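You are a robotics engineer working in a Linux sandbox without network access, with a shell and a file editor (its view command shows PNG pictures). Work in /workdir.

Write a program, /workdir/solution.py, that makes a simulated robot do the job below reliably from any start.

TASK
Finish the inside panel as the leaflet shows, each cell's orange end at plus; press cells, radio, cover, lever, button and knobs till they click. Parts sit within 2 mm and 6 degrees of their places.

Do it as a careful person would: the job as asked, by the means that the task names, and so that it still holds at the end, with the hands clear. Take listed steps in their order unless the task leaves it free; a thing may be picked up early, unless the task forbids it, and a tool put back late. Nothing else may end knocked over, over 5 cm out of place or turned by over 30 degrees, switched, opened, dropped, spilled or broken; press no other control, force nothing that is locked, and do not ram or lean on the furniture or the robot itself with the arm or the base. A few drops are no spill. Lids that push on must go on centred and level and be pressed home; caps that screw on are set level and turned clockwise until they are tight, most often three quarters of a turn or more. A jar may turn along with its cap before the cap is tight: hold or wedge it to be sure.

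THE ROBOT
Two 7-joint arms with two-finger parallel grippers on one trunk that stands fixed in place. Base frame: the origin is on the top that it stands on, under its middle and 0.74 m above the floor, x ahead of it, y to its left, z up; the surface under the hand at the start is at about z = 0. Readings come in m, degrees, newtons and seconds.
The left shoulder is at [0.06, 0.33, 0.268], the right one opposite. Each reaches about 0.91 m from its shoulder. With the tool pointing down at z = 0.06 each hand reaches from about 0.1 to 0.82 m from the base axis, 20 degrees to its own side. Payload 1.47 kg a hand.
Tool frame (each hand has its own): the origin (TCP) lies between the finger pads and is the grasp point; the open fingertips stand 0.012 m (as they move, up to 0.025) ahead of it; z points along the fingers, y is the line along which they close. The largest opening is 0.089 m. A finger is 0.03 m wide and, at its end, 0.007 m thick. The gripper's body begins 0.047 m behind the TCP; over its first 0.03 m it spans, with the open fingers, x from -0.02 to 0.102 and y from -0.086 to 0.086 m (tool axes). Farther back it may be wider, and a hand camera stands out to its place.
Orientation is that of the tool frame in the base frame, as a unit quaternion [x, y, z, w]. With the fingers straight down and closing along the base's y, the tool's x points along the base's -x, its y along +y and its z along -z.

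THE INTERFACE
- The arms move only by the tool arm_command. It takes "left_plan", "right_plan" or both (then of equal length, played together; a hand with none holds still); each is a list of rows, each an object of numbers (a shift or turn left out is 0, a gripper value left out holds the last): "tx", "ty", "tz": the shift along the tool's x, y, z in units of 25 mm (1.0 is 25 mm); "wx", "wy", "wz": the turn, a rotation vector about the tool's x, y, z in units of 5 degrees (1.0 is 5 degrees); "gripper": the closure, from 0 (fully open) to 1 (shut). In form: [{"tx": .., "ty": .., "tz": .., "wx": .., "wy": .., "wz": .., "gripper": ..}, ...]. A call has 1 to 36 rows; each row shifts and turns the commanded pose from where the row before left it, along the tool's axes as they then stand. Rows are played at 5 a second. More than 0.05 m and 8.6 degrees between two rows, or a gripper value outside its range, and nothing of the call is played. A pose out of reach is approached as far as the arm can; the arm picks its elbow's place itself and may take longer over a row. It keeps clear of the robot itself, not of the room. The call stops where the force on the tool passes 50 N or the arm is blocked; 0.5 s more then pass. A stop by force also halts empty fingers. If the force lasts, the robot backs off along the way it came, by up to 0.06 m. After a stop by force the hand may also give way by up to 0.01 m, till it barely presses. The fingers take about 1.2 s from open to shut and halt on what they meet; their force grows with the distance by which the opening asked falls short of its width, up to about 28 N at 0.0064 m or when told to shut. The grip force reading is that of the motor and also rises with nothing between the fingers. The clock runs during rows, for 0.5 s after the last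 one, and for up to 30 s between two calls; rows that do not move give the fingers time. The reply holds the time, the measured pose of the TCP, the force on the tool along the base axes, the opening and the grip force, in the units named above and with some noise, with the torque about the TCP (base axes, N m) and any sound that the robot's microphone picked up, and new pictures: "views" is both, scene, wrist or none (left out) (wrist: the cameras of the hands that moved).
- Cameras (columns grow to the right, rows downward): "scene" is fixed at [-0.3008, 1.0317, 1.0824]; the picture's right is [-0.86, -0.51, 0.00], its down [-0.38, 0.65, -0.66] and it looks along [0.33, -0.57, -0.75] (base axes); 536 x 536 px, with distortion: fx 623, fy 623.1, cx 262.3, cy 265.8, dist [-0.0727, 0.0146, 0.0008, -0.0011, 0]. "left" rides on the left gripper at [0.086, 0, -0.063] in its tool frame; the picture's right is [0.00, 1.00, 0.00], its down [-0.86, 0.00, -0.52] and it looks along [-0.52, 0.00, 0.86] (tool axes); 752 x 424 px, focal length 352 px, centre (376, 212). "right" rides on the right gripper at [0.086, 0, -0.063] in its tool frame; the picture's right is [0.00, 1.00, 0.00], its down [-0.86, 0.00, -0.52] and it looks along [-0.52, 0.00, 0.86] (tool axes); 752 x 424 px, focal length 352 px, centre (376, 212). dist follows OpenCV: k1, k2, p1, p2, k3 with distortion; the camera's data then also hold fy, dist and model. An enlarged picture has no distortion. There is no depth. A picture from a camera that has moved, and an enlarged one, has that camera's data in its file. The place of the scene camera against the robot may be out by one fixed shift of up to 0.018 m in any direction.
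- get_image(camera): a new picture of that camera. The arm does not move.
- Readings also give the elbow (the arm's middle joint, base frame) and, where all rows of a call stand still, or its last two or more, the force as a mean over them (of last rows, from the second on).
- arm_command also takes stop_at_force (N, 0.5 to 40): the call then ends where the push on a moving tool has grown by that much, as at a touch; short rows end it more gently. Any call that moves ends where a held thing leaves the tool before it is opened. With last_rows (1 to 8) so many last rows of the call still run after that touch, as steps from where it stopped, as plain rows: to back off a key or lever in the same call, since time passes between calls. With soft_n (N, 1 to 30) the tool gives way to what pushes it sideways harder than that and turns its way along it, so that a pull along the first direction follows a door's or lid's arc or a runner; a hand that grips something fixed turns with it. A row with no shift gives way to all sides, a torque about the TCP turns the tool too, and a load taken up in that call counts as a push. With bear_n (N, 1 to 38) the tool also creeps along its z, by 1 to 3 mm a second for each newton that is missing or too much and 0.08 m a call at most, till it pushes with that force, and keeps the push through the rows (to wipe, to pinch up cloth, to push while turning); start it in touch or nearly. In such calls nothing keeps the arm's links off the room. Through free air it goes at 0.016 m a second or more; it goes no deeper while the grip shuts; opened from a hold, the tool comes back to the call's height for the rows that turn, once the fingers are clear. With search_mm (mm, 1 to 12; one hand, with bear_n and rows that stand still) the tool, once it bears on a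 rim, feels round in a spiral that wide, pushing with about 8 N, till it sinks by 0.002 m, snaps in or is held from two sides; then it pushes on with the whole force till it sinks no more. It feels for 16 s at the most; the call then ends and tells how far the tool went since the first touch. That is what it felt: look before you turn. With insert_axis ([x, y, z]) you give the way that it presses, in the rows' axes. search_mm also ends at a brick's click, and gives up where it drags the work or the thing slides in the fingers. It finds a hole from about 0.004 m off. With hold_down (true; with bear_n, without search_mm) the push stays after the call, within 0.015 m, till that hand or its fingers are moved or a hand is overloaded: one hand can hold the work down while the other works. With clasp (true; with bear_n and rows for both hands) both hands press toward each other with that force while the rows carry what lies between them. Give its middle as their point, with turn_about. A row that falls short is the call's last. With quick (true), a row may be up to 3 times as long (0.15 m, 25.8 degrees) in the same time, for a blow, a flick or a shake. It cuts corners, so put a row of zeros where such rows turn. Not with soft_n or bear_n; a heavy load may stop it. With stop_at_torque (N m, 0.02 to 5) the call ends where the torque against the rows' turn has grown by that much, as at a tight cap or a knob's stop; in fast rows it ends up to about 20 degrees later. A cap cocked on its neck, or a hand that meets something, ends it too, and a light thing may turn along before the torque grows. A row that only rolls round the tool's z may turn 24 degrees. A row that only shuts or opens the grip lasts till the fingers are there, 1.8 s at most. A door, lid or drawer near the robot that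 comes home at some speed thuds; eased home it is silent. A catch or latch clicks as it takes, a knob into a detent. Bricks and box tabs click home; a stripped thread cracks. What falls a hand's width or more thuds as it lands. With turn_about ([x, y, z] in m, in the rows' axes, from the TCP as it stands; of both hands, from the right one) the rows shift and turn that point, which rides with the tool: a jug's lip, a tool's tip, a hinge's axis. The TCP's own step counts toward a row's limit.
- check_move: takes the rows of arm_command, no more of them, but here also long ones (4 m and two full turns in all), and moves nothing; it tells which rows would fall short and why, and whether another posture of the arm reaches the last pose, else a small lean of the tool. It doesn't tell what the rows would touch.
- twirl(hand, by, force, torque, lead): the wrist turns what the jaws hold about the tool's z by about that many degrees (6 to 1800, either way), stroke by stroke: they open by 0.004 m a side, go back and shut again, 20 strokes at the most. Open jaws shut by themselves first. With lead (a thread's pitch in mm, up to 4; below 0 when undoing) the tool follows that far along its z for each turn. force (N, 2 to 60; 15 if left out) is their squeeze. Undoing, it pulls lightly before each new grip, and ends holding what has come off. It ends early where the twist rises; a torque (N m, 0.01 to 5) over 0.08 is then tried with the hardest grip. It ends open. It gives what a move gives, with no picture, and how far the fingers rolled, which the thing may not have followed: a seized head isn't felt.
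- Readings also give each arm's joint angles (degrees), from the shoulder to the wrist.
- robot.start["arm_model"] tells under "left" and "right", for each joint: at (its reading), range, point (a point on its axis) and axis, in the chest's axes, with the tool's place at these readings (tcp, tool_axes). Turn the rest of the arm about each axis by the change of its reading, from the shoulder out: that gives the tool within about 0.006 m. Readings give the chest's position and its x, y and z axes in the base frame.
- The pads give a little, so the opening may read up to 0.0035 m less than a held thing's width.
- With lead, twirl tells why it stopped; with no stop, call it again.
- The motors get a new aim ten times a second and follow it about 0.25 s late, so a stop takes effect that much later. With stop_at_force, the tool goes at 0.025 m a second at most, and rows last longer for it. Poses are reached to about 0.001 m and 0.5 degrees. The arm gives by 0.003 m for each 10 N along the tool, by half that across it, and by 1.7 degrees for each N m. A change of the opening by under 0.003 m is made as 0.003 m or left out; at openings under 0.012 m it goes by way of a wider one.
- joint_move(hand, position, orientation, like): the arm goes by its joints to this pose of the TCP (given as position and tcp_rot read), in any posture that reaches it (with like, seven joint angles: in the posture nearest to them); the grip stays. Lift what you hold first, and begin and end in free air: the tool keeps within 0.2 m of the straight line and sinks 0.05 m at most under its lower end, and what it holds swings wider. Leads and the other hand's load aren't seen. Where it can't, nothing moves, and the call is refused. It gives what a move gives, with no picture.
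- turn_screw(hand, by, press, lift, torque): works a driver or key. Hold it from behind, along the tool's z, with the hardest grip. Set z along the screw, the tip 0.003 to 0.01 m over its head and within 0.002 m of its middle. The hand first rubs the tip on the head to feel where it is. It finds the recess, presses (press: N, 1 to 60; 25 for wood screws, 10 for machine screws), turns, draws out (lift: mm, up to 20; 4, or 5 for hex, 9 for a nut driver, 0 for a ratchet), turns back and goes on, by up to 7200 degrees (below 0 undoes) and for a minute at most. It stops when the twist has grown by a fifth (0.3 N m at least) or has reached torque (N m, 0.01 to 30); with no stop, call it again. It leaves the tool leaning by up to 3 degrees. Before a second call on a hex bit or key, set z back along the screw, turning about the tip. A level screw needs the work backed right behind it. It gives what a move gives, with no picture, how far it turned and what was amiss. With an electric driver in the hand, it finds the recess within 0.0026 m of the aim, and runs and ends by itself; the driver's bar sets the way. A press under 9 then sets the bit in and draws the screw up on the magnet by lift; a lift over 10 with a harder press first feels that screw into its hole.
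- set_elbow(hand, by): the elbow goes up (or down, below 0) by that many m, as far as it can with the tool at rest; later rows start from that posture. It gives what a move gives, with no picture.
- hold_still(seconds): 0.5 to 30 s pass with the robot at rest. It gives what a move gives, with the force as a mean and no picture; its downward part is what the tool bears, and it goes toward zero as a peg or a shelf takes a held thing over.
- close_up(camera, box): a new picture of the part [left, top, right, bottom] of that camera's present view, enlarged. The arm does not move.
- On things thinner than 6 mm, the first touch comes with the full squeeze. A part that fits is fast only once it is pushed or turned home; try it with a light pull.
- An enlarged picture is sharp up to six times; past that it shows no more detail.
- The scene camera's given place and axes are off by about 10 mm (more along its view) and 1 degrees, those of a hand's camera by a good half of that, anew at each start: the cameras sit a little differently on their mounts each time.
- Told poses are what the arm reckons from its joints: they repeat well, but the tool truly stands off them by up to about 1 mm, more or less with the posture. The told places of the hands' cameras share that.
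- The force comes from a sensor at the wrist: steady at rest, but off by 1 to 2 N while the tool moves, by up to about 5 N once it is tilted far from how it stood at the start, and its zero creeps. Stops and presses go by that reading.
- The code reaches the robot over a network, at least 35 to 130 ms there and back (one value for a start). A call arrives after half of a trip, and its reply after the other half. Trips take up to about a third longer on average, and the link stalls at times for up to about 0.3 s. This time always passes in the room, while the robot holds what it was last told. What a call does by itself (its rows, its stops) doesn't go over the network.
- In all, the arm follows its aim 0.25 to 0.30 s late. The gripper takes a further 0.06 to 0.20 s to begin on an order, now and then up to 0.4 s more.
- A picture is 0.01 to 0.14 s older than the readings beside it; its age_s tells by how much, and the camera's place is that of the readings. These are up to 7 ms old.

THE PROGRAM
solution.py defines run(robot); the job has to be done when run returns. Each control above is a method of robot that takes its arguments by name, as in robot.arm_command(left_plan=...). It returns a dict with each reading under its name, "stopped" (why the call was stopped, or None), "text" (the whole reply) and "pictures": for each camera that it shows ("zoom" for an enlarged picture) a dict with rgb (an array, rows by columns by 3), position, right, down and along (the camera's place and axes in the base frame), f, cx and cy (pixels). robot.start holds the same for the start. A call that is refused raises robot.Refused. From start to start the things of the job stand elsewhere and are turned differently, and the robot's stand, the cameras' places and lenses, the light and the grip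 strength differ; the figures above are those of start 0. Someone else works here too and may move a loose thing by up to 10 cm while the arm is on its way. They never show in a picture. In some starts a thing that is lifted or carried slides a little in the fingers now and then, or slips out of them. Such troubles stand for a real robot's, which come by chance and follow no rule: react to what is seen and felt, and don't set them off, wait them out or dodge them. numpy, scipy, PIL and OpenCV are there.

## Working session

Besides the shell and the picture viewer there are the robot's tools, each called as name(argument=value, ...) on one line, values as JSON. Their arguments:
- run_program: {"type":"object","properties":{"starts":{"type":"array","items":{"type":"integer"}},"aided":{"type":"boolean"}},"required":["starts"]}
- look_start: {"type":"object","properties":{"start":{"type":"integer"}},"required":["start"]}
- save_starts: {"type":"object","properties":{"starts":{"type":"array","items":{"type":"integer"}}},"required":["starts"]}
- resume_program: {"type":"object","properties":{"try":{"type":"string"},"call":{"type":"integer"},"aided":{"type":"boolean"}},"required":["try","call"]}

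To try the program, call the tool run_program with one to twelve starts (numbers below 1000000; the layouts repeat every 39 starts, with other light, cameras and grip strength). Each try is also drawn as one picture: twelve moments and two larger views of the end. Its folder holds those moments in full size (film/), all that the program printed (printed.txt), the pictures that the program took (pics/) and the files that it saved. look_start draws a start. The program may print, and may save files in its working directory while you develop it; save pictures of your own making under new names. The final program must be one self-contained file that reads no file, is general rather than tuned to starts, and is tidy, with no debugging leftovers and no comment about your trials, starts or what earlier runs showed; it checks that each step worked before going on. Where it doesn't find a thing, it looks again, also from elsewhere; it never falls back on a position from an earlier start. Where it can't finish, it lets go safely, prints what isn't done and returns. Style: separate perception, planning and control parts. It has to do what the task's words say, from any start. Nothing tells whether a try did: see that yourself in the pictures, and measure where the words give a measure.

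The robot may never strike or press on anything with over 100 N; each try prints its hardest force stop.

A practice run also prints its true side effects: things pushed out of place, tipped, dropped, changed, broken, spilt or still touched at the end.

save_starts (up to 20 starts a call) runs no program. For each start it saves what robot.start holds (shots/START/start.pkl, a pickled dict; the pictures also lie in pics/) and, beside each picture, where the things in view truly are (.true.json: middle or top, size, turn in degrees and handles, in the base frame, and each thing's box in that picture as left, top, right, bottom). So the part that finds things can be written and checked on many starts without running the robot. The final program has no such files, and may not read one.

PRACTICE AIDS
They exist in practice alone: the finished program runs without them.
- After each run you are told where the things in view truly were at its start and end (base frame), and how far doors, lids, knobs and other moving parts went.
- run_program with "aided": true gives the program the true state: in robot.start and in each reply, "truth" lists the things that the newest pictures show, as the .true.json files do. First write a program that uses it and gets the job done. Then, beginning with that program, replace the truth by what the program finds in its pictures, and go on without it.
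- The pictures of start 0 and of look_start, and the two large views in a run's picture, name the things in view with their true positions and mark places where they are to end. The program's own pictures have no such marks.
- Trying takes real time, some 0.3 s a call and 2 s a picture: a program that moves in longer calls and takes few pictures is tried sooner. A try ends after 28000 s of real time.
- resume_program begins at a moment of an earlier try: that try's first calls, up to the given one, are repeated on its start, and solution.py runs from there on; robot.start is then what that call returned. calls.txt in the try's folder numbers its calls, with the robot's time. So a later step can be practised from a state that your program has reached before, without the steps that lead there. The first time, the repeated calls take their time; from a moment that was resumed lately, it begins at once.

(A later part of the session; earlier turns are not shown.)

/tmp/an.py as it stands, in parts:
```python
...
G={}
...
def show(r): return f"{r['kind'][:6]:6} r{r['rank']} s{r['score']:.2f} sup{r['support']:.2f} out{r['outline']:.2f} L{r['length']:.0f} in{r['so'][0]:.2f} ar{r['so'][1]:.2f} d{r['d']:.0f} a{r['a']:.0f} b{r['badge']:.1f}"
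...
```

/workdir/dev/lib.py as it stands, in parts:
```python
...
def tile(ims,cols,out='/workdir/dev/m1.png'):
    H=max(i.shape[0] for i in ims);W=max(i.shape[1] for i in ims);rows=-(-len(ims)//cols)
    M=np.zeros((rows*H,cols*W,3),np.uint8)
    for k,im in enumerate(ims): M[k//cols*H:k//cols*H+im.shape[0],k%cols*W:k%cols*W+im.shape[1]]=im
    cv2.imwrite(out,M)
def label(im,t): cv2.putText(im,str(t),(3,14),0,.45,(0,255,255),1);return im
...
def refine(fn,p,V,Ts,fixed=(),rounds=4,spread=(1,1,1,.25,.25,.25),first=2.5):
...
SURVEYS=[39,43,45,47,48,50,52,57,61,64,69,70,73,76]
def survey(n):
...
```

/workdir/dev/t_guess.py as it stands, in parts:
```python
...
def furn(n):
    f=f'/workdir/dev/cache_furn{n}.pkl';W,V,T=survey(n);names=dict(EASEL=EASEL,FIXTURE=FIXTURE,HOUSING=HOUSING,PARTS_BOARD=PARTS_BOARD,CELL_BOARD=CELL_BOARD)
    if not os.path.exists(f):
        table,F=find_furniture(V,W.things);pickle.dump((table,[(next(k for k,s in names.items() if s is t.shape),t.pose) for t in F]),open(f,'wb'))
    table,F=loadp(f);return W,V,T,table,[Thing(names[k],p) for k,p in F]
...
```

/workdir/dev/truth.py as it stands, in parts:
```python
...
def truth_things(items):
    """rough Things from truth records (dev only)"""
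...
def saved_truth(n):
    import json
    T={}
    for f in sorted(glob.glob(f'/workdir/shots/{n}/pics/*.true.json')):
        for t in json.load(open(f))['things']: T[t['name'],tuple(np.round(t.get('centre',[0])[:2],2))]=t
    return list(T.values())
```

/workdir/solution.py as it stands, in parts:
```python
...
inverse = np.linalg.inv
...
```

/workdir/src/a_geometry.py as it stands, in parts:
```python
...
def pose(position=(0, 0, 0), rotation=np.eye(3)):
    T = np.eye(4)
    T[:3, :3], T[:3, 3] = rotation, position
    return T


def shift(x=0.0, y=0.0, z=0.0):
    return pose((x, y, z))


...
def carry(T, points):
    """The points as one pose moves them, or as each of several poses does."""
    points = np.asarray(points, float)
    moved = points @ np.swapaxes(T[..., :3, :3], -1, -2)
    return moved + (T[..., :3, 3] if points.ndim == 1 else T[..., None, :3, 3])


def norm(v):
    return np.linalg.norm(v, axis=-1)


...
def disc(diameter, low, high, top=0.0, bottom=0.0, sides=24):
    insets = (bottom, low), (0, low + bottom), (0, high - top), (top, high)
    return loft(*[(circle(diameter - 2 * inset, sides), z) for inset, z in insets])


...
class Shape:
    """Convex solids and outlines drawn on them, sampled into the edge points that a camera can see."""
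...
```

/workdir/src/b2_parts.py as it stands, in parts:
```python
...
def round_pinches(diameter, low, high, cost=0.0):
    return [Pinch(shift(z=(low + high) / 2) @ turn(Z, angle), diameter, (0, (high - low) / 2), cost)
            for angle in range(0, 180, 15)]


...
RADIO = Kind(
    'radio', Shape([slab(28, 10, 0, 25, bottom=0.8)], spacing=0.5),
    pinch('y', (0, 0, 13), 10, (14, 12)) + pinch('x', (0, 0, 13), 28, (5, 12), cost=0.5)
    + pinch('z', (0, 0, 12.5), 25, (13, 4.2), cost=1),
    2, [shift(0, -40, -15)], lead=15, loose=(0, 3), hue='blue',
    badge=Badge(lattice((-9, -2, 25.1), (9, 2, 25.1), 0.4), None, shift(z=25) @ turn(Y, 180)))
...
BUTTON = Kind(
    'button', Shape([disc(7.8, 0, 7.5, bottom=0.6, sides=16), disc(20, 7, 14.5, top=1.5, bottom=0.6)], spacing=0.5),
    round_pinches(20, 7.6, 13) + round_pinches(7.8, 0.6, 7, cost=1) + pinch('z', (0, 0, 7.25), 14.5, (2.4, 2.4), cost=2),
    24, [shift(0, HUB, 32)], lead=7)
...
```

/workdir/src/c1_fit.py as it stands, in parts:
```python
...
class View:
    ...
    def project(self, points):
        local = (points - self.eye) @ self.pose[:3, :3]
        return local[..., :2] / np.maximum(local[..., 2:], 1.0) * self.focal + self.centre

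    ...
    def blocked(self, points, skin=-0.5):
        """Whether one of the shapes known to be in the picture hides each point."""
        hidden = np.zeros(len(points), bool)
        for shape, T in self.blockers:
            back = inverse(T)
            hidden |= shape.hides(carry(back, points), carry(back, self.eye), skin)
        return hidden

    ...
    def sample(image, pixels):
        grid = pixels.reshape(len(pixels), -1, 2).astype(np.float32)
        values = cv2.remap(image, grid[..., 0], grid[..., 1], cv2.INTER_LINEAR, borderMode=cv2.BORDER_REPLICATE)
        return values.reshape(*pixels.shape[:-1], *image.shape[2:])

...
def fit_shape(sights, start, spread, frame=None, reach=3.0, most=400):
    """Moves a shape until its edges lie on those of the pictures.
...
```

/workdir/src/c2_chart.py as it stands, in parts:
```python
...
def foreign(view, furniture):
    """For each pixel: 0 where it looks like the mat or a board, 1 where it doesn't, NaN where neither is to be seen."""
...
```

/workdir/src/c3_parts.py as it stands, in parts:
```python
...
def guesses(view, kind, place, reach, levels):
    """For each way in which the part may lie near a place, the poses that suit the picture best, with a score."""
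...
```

View /workdir/dev/m1.png

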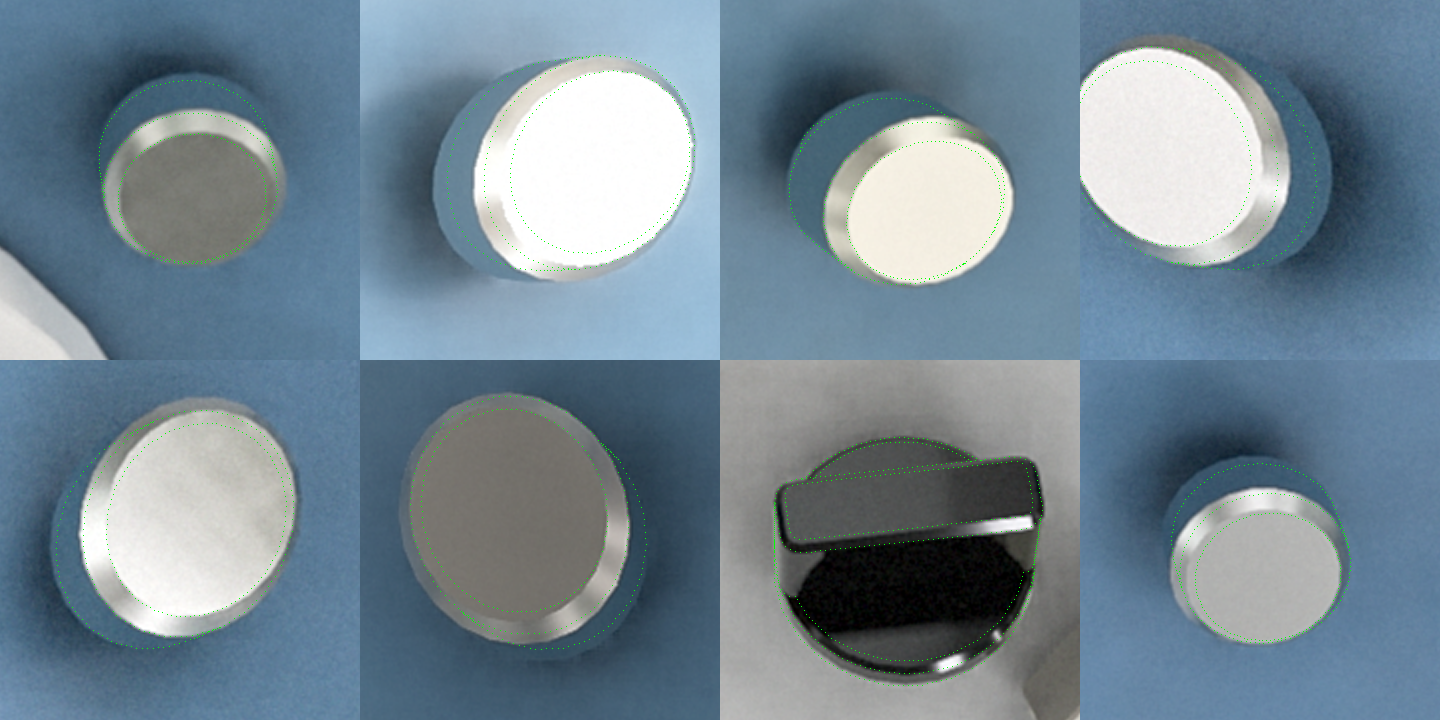

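```bash
cd /workdir && cat > /tmp/z.py <<'EOF'
__name__='x';exec(open('/workdir/dev/t_guess.py').read())
for t in saved_truth(0)+saved_truth(11):
    if t['name'] in('lever button','privacy turn knob','thumb turn knob'): print(t)
Vs=[];Ts=[]
for n in (39,45,57,61,64,69,50):
    W,V,T,table,F=furn(n);TT=[t for t in truth_things(T) if t.kind is BUTTON];c=0
    for v in V:
        for z in v.zooms:
            if z.name=='button' and z.blocked(carry(TT[0].pose,BUTTON.shape.corners)).mean()<.05 and c<(2 if n in(50,61) else 1):
                c+=1;z.foreign=foreign(z,W.things+F);G=guesses(z,BUTTON,TT[0].middle,12,[0])
                Ts.append(next(P for s,P in G if P[2,2]*TT[0].pose[2,2]>.9));Vs.append(z)
def fn(p): return Shape([disc(p['sd'],0,p['z0']+.5,bottom=p['sc'],sides=16),disc(p['d'],p['z0'],p['z1'],top=p['top'],bottom=p['bot'])],spacing=.4)
ims=refine(fn,dict(sd=7.8,sc=.6,d=21,z0=7,z1=14.5,top=1.5,bot=.3),Vs,Ts,spread=(1,1,.3,.25,.25,.25))
out=[]
for im,z in zip(ims,Vs):
    u=z.project(z.middle).round().astype(int);out.append(cv2.resize(im[max(u[1]-90,0):u[1]+90,max(u[0]-90,0):u[0]+90],None,fx=1.6,fy=1.6))
tile(out,5)
EOF
OMP_NUM_THREADS=1 python3 /tmp/z.py
```

```text
{'name': 'lever button', 'centre': [0.025, 0.247, 0.007], 'size': [0.02, 0.02, 0.014], 'yaw': 122.0, 'tilt': 0, 'foot_top_z': [0.0, 0.015], 'box': [313, 298, 322, 307]}
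{'name': 'thumb turn knob', 'centre': [0.341, 0.437, 0.013], 'size': [0.027, 0.027, 0.026], 'yaw': -135.0, 'tilt': 0, 'foot_top_z': [0.0, 0.026], 'box': [140, 295, 153, 310]}
{'name': 'privacy turn knob', 'centre': [0.299, 0.25, 0.013], 'size': [0.023, 0.023, 0.026], 'yaw': 165.0, 'tilt': 0, 'foot_top_z': [0.0, 0.026], 'box': [206, 249, 217, 260]}
{'name': 'lever button', 'centre': [0.185, 0.241, 0.007], 'size': [0.02, 0.02, 0.014], 'yaw': 0.0, 'tilt': 180, 'foot_top_z': [0.0, 0.015], 'box': [204, 254, 213, 263]}
{'name': 'thumb turn knob', 'centre': [0.17, 0.177, 0.013], 'size': [0.027, 0.027, 0.026], 'yaw': 148.0, 'tilt': 0, 'foot_top_z': [0.0, 0.026], 'box': [217, 273, 229, 287]}
{'name': 'privacy turn knob', 'centre': [0.426, 0.112, 0.013], 'size': [0.023, 0.023, 0.026], 'yaw': -93.0, 'tilt': 0, 'foot_top_z': [0.0, 0.026], 'box': [318, 222, 328, 233]}
{'sd': 7.92, 'sc': 0.72, 'd': 21.0, 'z0': 6.75, 'z1': 14.5, 'top': 1.5, 'bot': 0.12} 0.71
    [[25.6, 245.9, 1.1, 0.3, -0.2, 0.2], [396.0, -60.6, 1.4, -0.0, -0.4, 10.3], [404.2, 539.6, 0.5, -0.1, -0.3, 0.1], [498.1, -6.0, 0.9, -0.0, 0.3, 9.9], [496.3, -2.5, 1.3, -0.1, -0.5, 9.8], [121.7, 208.1, 1.1, 0.2, 0.1, -0.1], [365.8, 11.1, 1.5, 0.1, -0.4, -0.2], [186.5, 241.4, 15.3, -0.0, -179.4, -0.1], [185.7, 240.4, 15.3, -15.9, 179.1, 0.8]]
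```

View /workdir/dev/m1.png

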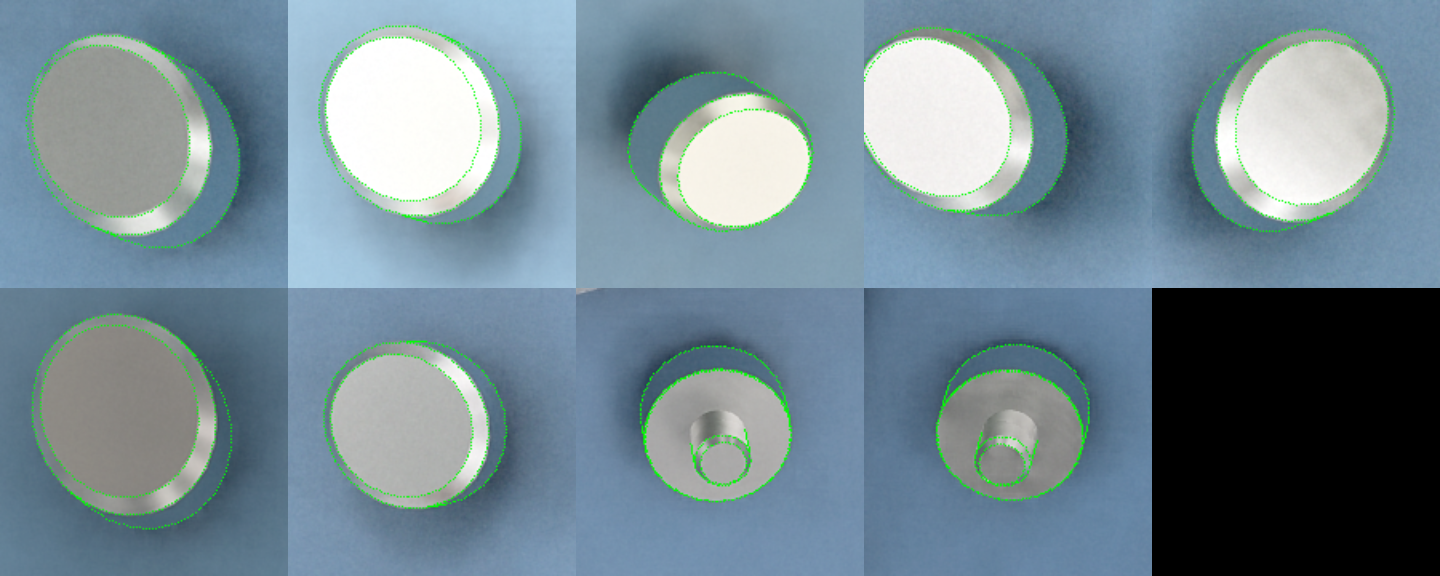

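```bash
cd /workdir && python3 - <<'EOF'
def sub(f,a,b,n=1):
    s=open(f).read();assert a in s,(f,a);open(f,'w').write(s.replace(a,b,n))
sub('src/b2_parts.py',"Shape([disc(7.8, 0, 7.5, bottom=0.6, sides=16), disc(20, 7, 14.5, top=1.5, bottom=0.6)], spacing=0.5)","Shape([disc(8, 0, 7.5, bottom=0.7, sides=16), disc(21, 6.8, 14.5, top=1.5)], spacing=0.5)")
sub('src/b2_parts.py',"round_pinches(20, 7.6, 13) + round_pinches(7.8, 0.6, 7, cost=1)","round_pinches(20.6, 7.2, 13) + round_pinches(8, 0.7, 6.8, cost=1)")
EOF
cat >> /tmp/an.py <<'EOF'
hue={'radio':'blue','cell':'yellow','cassette':'yellow','privacy knob':'red'}
def hp(r):
    s=r['so'][2];h=hue.get(r['kind'])
    return sum((min(s[k]*6,1)<.5) if k==h else (k!='blue' and s[k]>.15) for k in s)
q=lambda r:r['support']*.5+r['outline']*.5+.25*(r['so'][0]-r['so'][1])-.3*hp(r)
print('false kinds');F=sorted([r for r in rows if r['kind']!=r['true']],key=lambda r:-q(r))
for r in F[:12]: print('  ',r['true'],round(q(r),2),show(r))
print('true, lowest');T=[]
for key,R in G.items():
    good=[r for r in R if r['kind']==r['true'] and r['d']<6 and (r['a']<12 or (r['a']>168 and r['kind'] in('radio','cell','carrier','spindle') )) and r['kind']!='button']
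    if good:
        g=max(good,key=q);w=[r for r in R if r['kind']==r['true'] and (r['d']>6 or 20<r['a']<160 or (r['a']>160 and r['kind'] in('cover','lever','cassette','thumb knob','privacy knob')))]
        T.append((g,max(w,key=q) if w else g))
for g,w in sorted(T,key=lambda t:q(t[0]))[:8]: print('  ',round(q(g),2),show(g))
print('closest wrong pose')
for g,w in sorted([t for t in T if t[0] is not t[1]],key=lambda t:q(t[0])-q(t[1]))[:10]: print('  ',round(q(g),2),show(g),'|',round(q(w),2),show(w))
print([(r['n'],r['view'],round(r['badge'],2),round(r['a'])) for g,w in T for r in [g] if r['kind'] in('radio','carrier')])
EOF
python3 /tmp/an.py | sed -n '/false kinds/,$p'
```

```text
false kinds
   carrier 0.76 cover  r1 s0.72 sup0.52 out0.71 L382 in0.97 ar0.39 d31 a89 b0.0
   carrier 0.72 cover  r0 s0.74 sup0.52 out0.74 L438 in1.00 ar0.64 d8 a180 b0.0
   carrier 0.65 cover  r0 s0.90 sup0.52 out0.44 L475 in0.82 ar0.15 d8 a180 b0.0
   spindle 0.64 thumb  r0 s0.32 sup0.52 out0.73 L125 in0.08 ar0.05 d7 a2 b0.0
   spindle 0.63 thumb  r2 s0.28 sup0.56 out0.71 L129 in0.05 ar0.04 d7 a90 b0.0
   cover 0.63 carrie r0 s0.63 sup0.58 out0.57 L865 in1.00 ar0.79 d5 a180 b0.0
   thumb knob 0.63 radio  r0 s0.77 sup0.37 out0.48 L188 in0.95 ar0.15 d4 a90 b0.0
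   cell 0.63 spindl r1 s0.62 sup0.47 out0.53 L165 in0.98 ar0.48 d6 a90 b0.0
   cell 0.62 radio  r0 s0.70 sup0.42 out0.51 L133 in0.99 ar0.35 d9 a1 b-0.4
   cover 0.62 carrie r1 s0.63 sup0.58 out0.56 L867 in1.00 ar0.79 d5 a180 b0.0
   thumb knob 0.62 radio  r1 s0.76 sup0.36 out0.48 L186 in0.95 ar0.15 d4 a90 b0.0
   carrier 0.62 cover  r0 s0.90 sup0.47 out0.44 L464 in0.89 ar0.23 d4 a180 b0.0
true, lowest
   0.63 lever  r0 s0.94 sup0.48 out0.46 L764 in0.99 ar0.35 d2 a0 b0.0
   0.65 lever  r0 s0.62 sup0.56 out0.58 L591 in0.49 ar0.16 d5 a1 b0.0
   0.65 lever  r0 s0.96 sup0.45 out0.52 L702 in0.98 ar0.33 d1 a1 b0.0
   0.67 lever  r0 s0.99 sup0.47 out0.52 L659 in0.98 ar0.28 d1 a1 b0.0
   0.74 carrie r2 s0.78 sup0.58 out0.57 L2126 in1.00 ar0.35 d3 a0 b0.9
   0.74 lever  r0 s0.76 sup0.57 out0.61 L623 in0.99 ar0.39 d1 a1 b0.0
   0.75 lever  r1 s0.78 sup0.56 out0.60 L590 in0.99 ar0.32 d3 a0 b0.0
   0.76 casset r0 s0.73 sup0.65 out0.58 L488 in1.00 ar0.42 d1 a0 b0.0
closest wrong pose
   0.74 carrie r2 s0.78 sup0.58 out0.57 L2126 in1.00 ar0.35 d3 a0 b0.9 | 0.74 carrie r0 s0.89 sup0.54 out0.63 L952 in0.97 ar0.36 d6 a180 b0.0
   0.79 cover  r1 s0.97 sup0.62 out0.56 L984 in1.00 ar0.22 d1 a0 b0.0 | 0.75 cover  r0 s1.06 sup0.55 out0.55 L496 in0.96 ar0.16 d11 a180 b0.0
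   0.87 spindl r1 s0.41 sup0.76 out0.92 L103 in0.17 ar0.05 d1 a0 b0.0 | 0.82 spindl r3 s0.26 sup0.79 out0.80 L31 in0.14 ar0.06 d18 a90 b0.0
   0.67 lever  r0 s0.99 sup0.47 out0.52 L659 in0.98 ar0.28 d1 a1 b0.0 | 0.58 lever  r2 s0.87 sup0.36 out0.49 L741 in0.99 ar0.36 d6 a160 b0.0
   0.76 casset r0 s0.84 sup0.65 out0.54 L462 in1.00 ar0.33 d3 a1 b0.0 | 0.66 casset r4 s0.73 sup0.51 out0.47 L473 in0.98 ar0.29 d3 a27 b0.0
   0.76 casset r0 s0.73 sup0.65 out0.58 L488 in1.00 ar0.42 d1 a0 b0.0 | 0.65 casset r2 s0.60 sup0.55 out0.48 L500 in0.97 ar0.42 d1 a28 b0.0
   0.89 cover  r1 s0.92 sup0.65 out0.74 L967 in1.00 ar0.23 d2 a1 b0.0 | 0.77 cover  r0 s1.05 sup0.53 out0.57 L476 in0.98 ar0.08 d9 a179 b0.0
   0.78 casset r0 s0.78 sup0.65 out0.53 L482 in1.00 ar0.27 d4 a0 b0.0 | 0.66 casset r5 s0.64 sup0.55 out0.45 L480 in0.96 ar0.32 d4 a26 b0.0
   0.65 lever  r0 s0.62 sup0.56 out0.58 L591 in0.49 ar0.16 d5 a1 b0.0 | 0.53 lever  r3 s0.55 sup0.37 out0.52 L742 in0.48 ar0.13 d12 a179 b0.0
   0.78 casset r0 s0.81 sup0.67 out0.56 L512 in1.00 ar0.32 d0 a1 b0.0 | 0.67 casset r2 s0.68 sup0.58 out0.46 L520 in0.93 ar0.35 d0 a90 b0.0
[(39, (0, 0), np.float64(1.37), 0), (39, (1, 0), np.float64(-1.22), 179), (39, (5, 2), 0.0, 0), (39, (6, 0), 0.0, 0), (43, (0, 2), np.float32(0.74), 0), (43, (1, 1), np.float32(0.58), 0), (43, (4, 0), np.float64(-0.88), 180), (43, (5, 0), 0.0, 180), (45, (0, 2), 0.0, 0), (45, (1, 2), np.float32(0.51), 0), (45, (6, 0), np.float64(0.92), 0), (57, (0, 0), np.float64(1.83), 1), (57, (0, 2), 0.0, 0), (57, (1, 0), np.float64(-1.71), 180), (57, (1, 1), np.float32(1.0), 0), (61, (0, 2), 0.0, 1), (61, (1, 1), np.float32(0.68), 1), (61, (6, 0), np.float64(1.65), 0), (64, (0, 0), np.float32(0.3), 0), (64, (1, 0), np.float64(0.0), 180), (64, (1, 1), np.float32(0.12), 0), (64, (2,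 0), np.float64(1.65), 0)]
```

```bash
cd /workdir && cat > /tmp/z.py <<'EOF'
__name__='x';exec(open('/workdir/dev/t_guess.py').read())
ims=[]
for n in SURVEYS:
    W,V,T=survey(n);t=[t for t in truth_things(T) if t.kind is RADIO][0]
    for v in V:
        for z in v.zooms:
            if z.name=='radio' and z.blocked(carry(t.pose,RADIO.shape.corners)).mean()<.05:
                P=fit_shape([(z,RADIO.shape)],t.pose,(3,3,.3,.3,.3,3),shift(*t.middle),6).pose
                e=carry(inverse(P),z.eye);top=e[2]>12;ang=np.degrees(np.arcsin(abs(e[2]-(25 if top else 0))/norm(e)))
                if ang<4: continue
                pts=carry(P if top else P@RADIO.badge.flip,RADIO.badge.points);px=z.project(pts);c=z.sample(z.colour,px);raw=np.log(z.sample(z.rgb.astype(np.float32),px)+8)
                print(n,'label' if top else 'plain',round(ang),'w',round(np.linalg.svd(px-px.mean(0))[1][1]/np.sqrt(len(px)),1),c.std(0),raw.std(0))
                u=z.project(t.middle).round().astype(int);ims.append(label(cv2.resize((255*(z.rgb[max(u[1]-120,0):u[1]+120,max(u[0]-120,0):u[0]+120,::-1]/255.)**.6).astype(np.uint8),(200,200)),f'{n} {top} {ang:.0f}'))
tile(ims,7)
EOF
OMP_NUM_THREADS=1 python3 /tmp/z.py
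```

```text
39 plain 5 w 0.5 [0.04 0.02 0.03] [0.06 0.04 0.04]
39 plain 7 w 0.8 [0.05 0.02 0.02] [0.06 0.03 0.03]
43 plain 19 w 2.1 [0.03 0.03 0.02] [0.08 0.04 0.03]
43 label 21 w 2.5 [0.2  0.02 0.29] [0.83 0.62 0.45]
45 label 19 w 2.5 [0.19 0.01 0.28] [0.64 0.48 0.34]
47 label 10 w 1.2 [0.08 0.01 0.14] [0.36 0.3  0.23]
47 plain 28 w 2.9 [0.04 0.03 0.05] [0.07 0.07 0.07]
48 label 18 w 2.3 [0.22 0.03 0.3 ] [0.85 0.61 0.43]
50 plain 31 w 3.9 [0.03 0.02 0.04] [0.08 0.05 0.04]
52 plain 30 w 3.6 [0.02 0.02 0.03] [0.06 0.04 0.04]
52 label 12 w 1.4 [0.15 0.01 0.2 ] [0.53 0.4  0.27]
57 plain 11 w 1.2 [0.04 0.02 0.03] [0.06 0.03 0.03]
57 label 29 w 3.3 [0.27 0.03 0.35] [0.91 0.63 0.44]
61 label 11 w 1.2 [0.16 0.03 0.17] [0.49 0.35 0.23]
61 plain 23 w 2.6 [0.04 0.03 0.03] [0.11 0.06 0.04]
64 label 14 w 1.8 [0.16 0.01 0.26] [0.65 0.5  0.37]
64 label 15 w 2.1 [0.14 0.01 0.24] [0.63 0.5  0.38]
69 plain 36 w 4.7 [0.04 0.04 0.04] [0.14 0.08 0.05]
69 label 44 w 4.6 [0.22 0.02 0.31] [0.66 0.49 0.34]
70 plain 11 w 1.2 [0.04 0.02 0.02] [0.06 0.04 0.03]
73 label 40 w 4.5 [0.25 0.03 0.32] [0.71 0.5  0.33]
76 plain 21 w 2.1 [0.03 0.04 0.03] [0.1  0.06 0.04]
76 label 15 w 1.6 [0.16 0.02 0.25] [0.76 0.59 0.41]
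```

View /workdir/dev/m1.png

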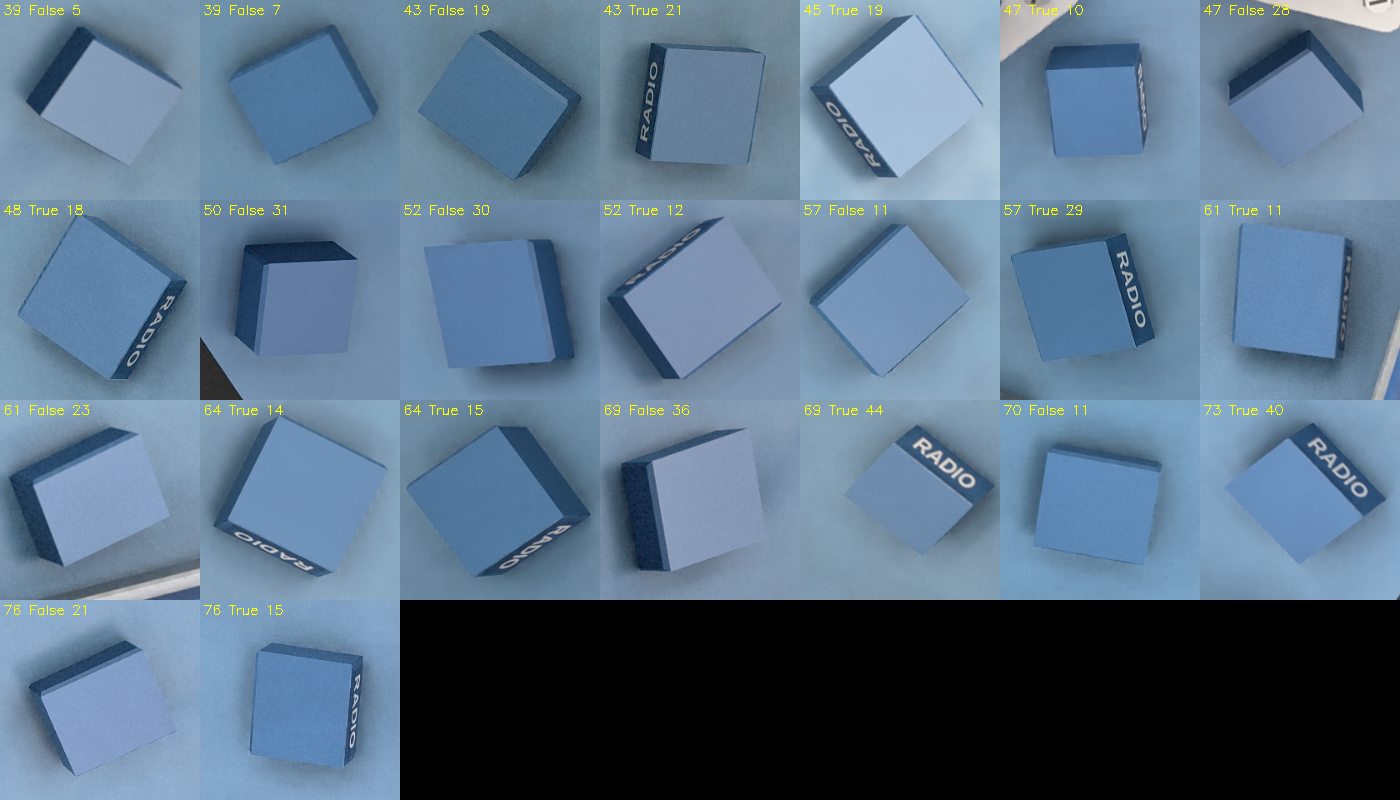

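```bash
cd /workdir && ls -la dev/*.png | head -30; ls runs | head -30; cat dev/leafrect.py | head -20
```

```text
-rw-r--r-- 1 agent agent   45139 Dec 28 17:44 dev/lay0.png
-rw-r--r-- 1 agent agent   43939 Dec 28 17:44 dev/lay20.png
-rw-r--r-- 1 agent agent 2967398 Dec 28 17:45 dev/leaf_all.png
-rw-r--r-- 1 agent agent 1138133 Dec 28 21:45 dev/m1.png
-rw-r--r-- 1 agent agent 1247966 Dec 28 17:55 dev/m2.png
002_start1
004_start0
005_start0
006_start0
007_start0
008_start0
009_start0
010_start0
011_start0
012_start0
013_start0
014_start0
015_start0
016_start0
017_start0
018_start0
019_start0
020_start0
021_start39
021_start43
022_start39
022_start43
023_start45
023_start47
023_start48
023_start50
023_start52
023_start57
023_start61
023_start64
import pickle,numpy as np,cv2,glob
d='runs/004_start0/'
base=pickle.load(open(d+'leaf.pkl','rb'))['pic']
S=3
out=cv2.resize(base['rgb'],None,fx=S,fy=S,interpolation=cv2.INTER_CUBIC)
H,W=out.shape[:2]
u,v=np.meshgrid((np.arange(W)+.5)/S,(np.arange(H)+.5)/S)
for f in sorted(glob.glob(d+'leaf_*.pkl')):
    p=pickle.load(open(f,'rb'))['pic']
    mx=((u-376)/351.5*p['f']+p['cx']-.5).astype('f');my=((v-212)/351.5*p['f']+p['cy']-.5).astype('f')
    m=(mx>5)&(mx<745)&(my>5)&(my<418)
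    r=cv2.remap(p['rgb'],mx,my,cv2.INTER_CUBIC);out[m]=r[m]
out=out[::-1,::-1][:, 400:2200]
cv2.imwrite('dev/leaf_all.png',out[:,:,::-1])
```

```bash
cd /workdir && python3 -c "
import cv2
a=cv2.imread('dev/leaf_all.png');print(a.shape);cv2.imwrite('dev/m1.png',cv2.resize(a,None,fx=.8,fy=.8,interpolation=cv2.INTER_AREA))"
```

```text
(1272, 1800, 3)
```

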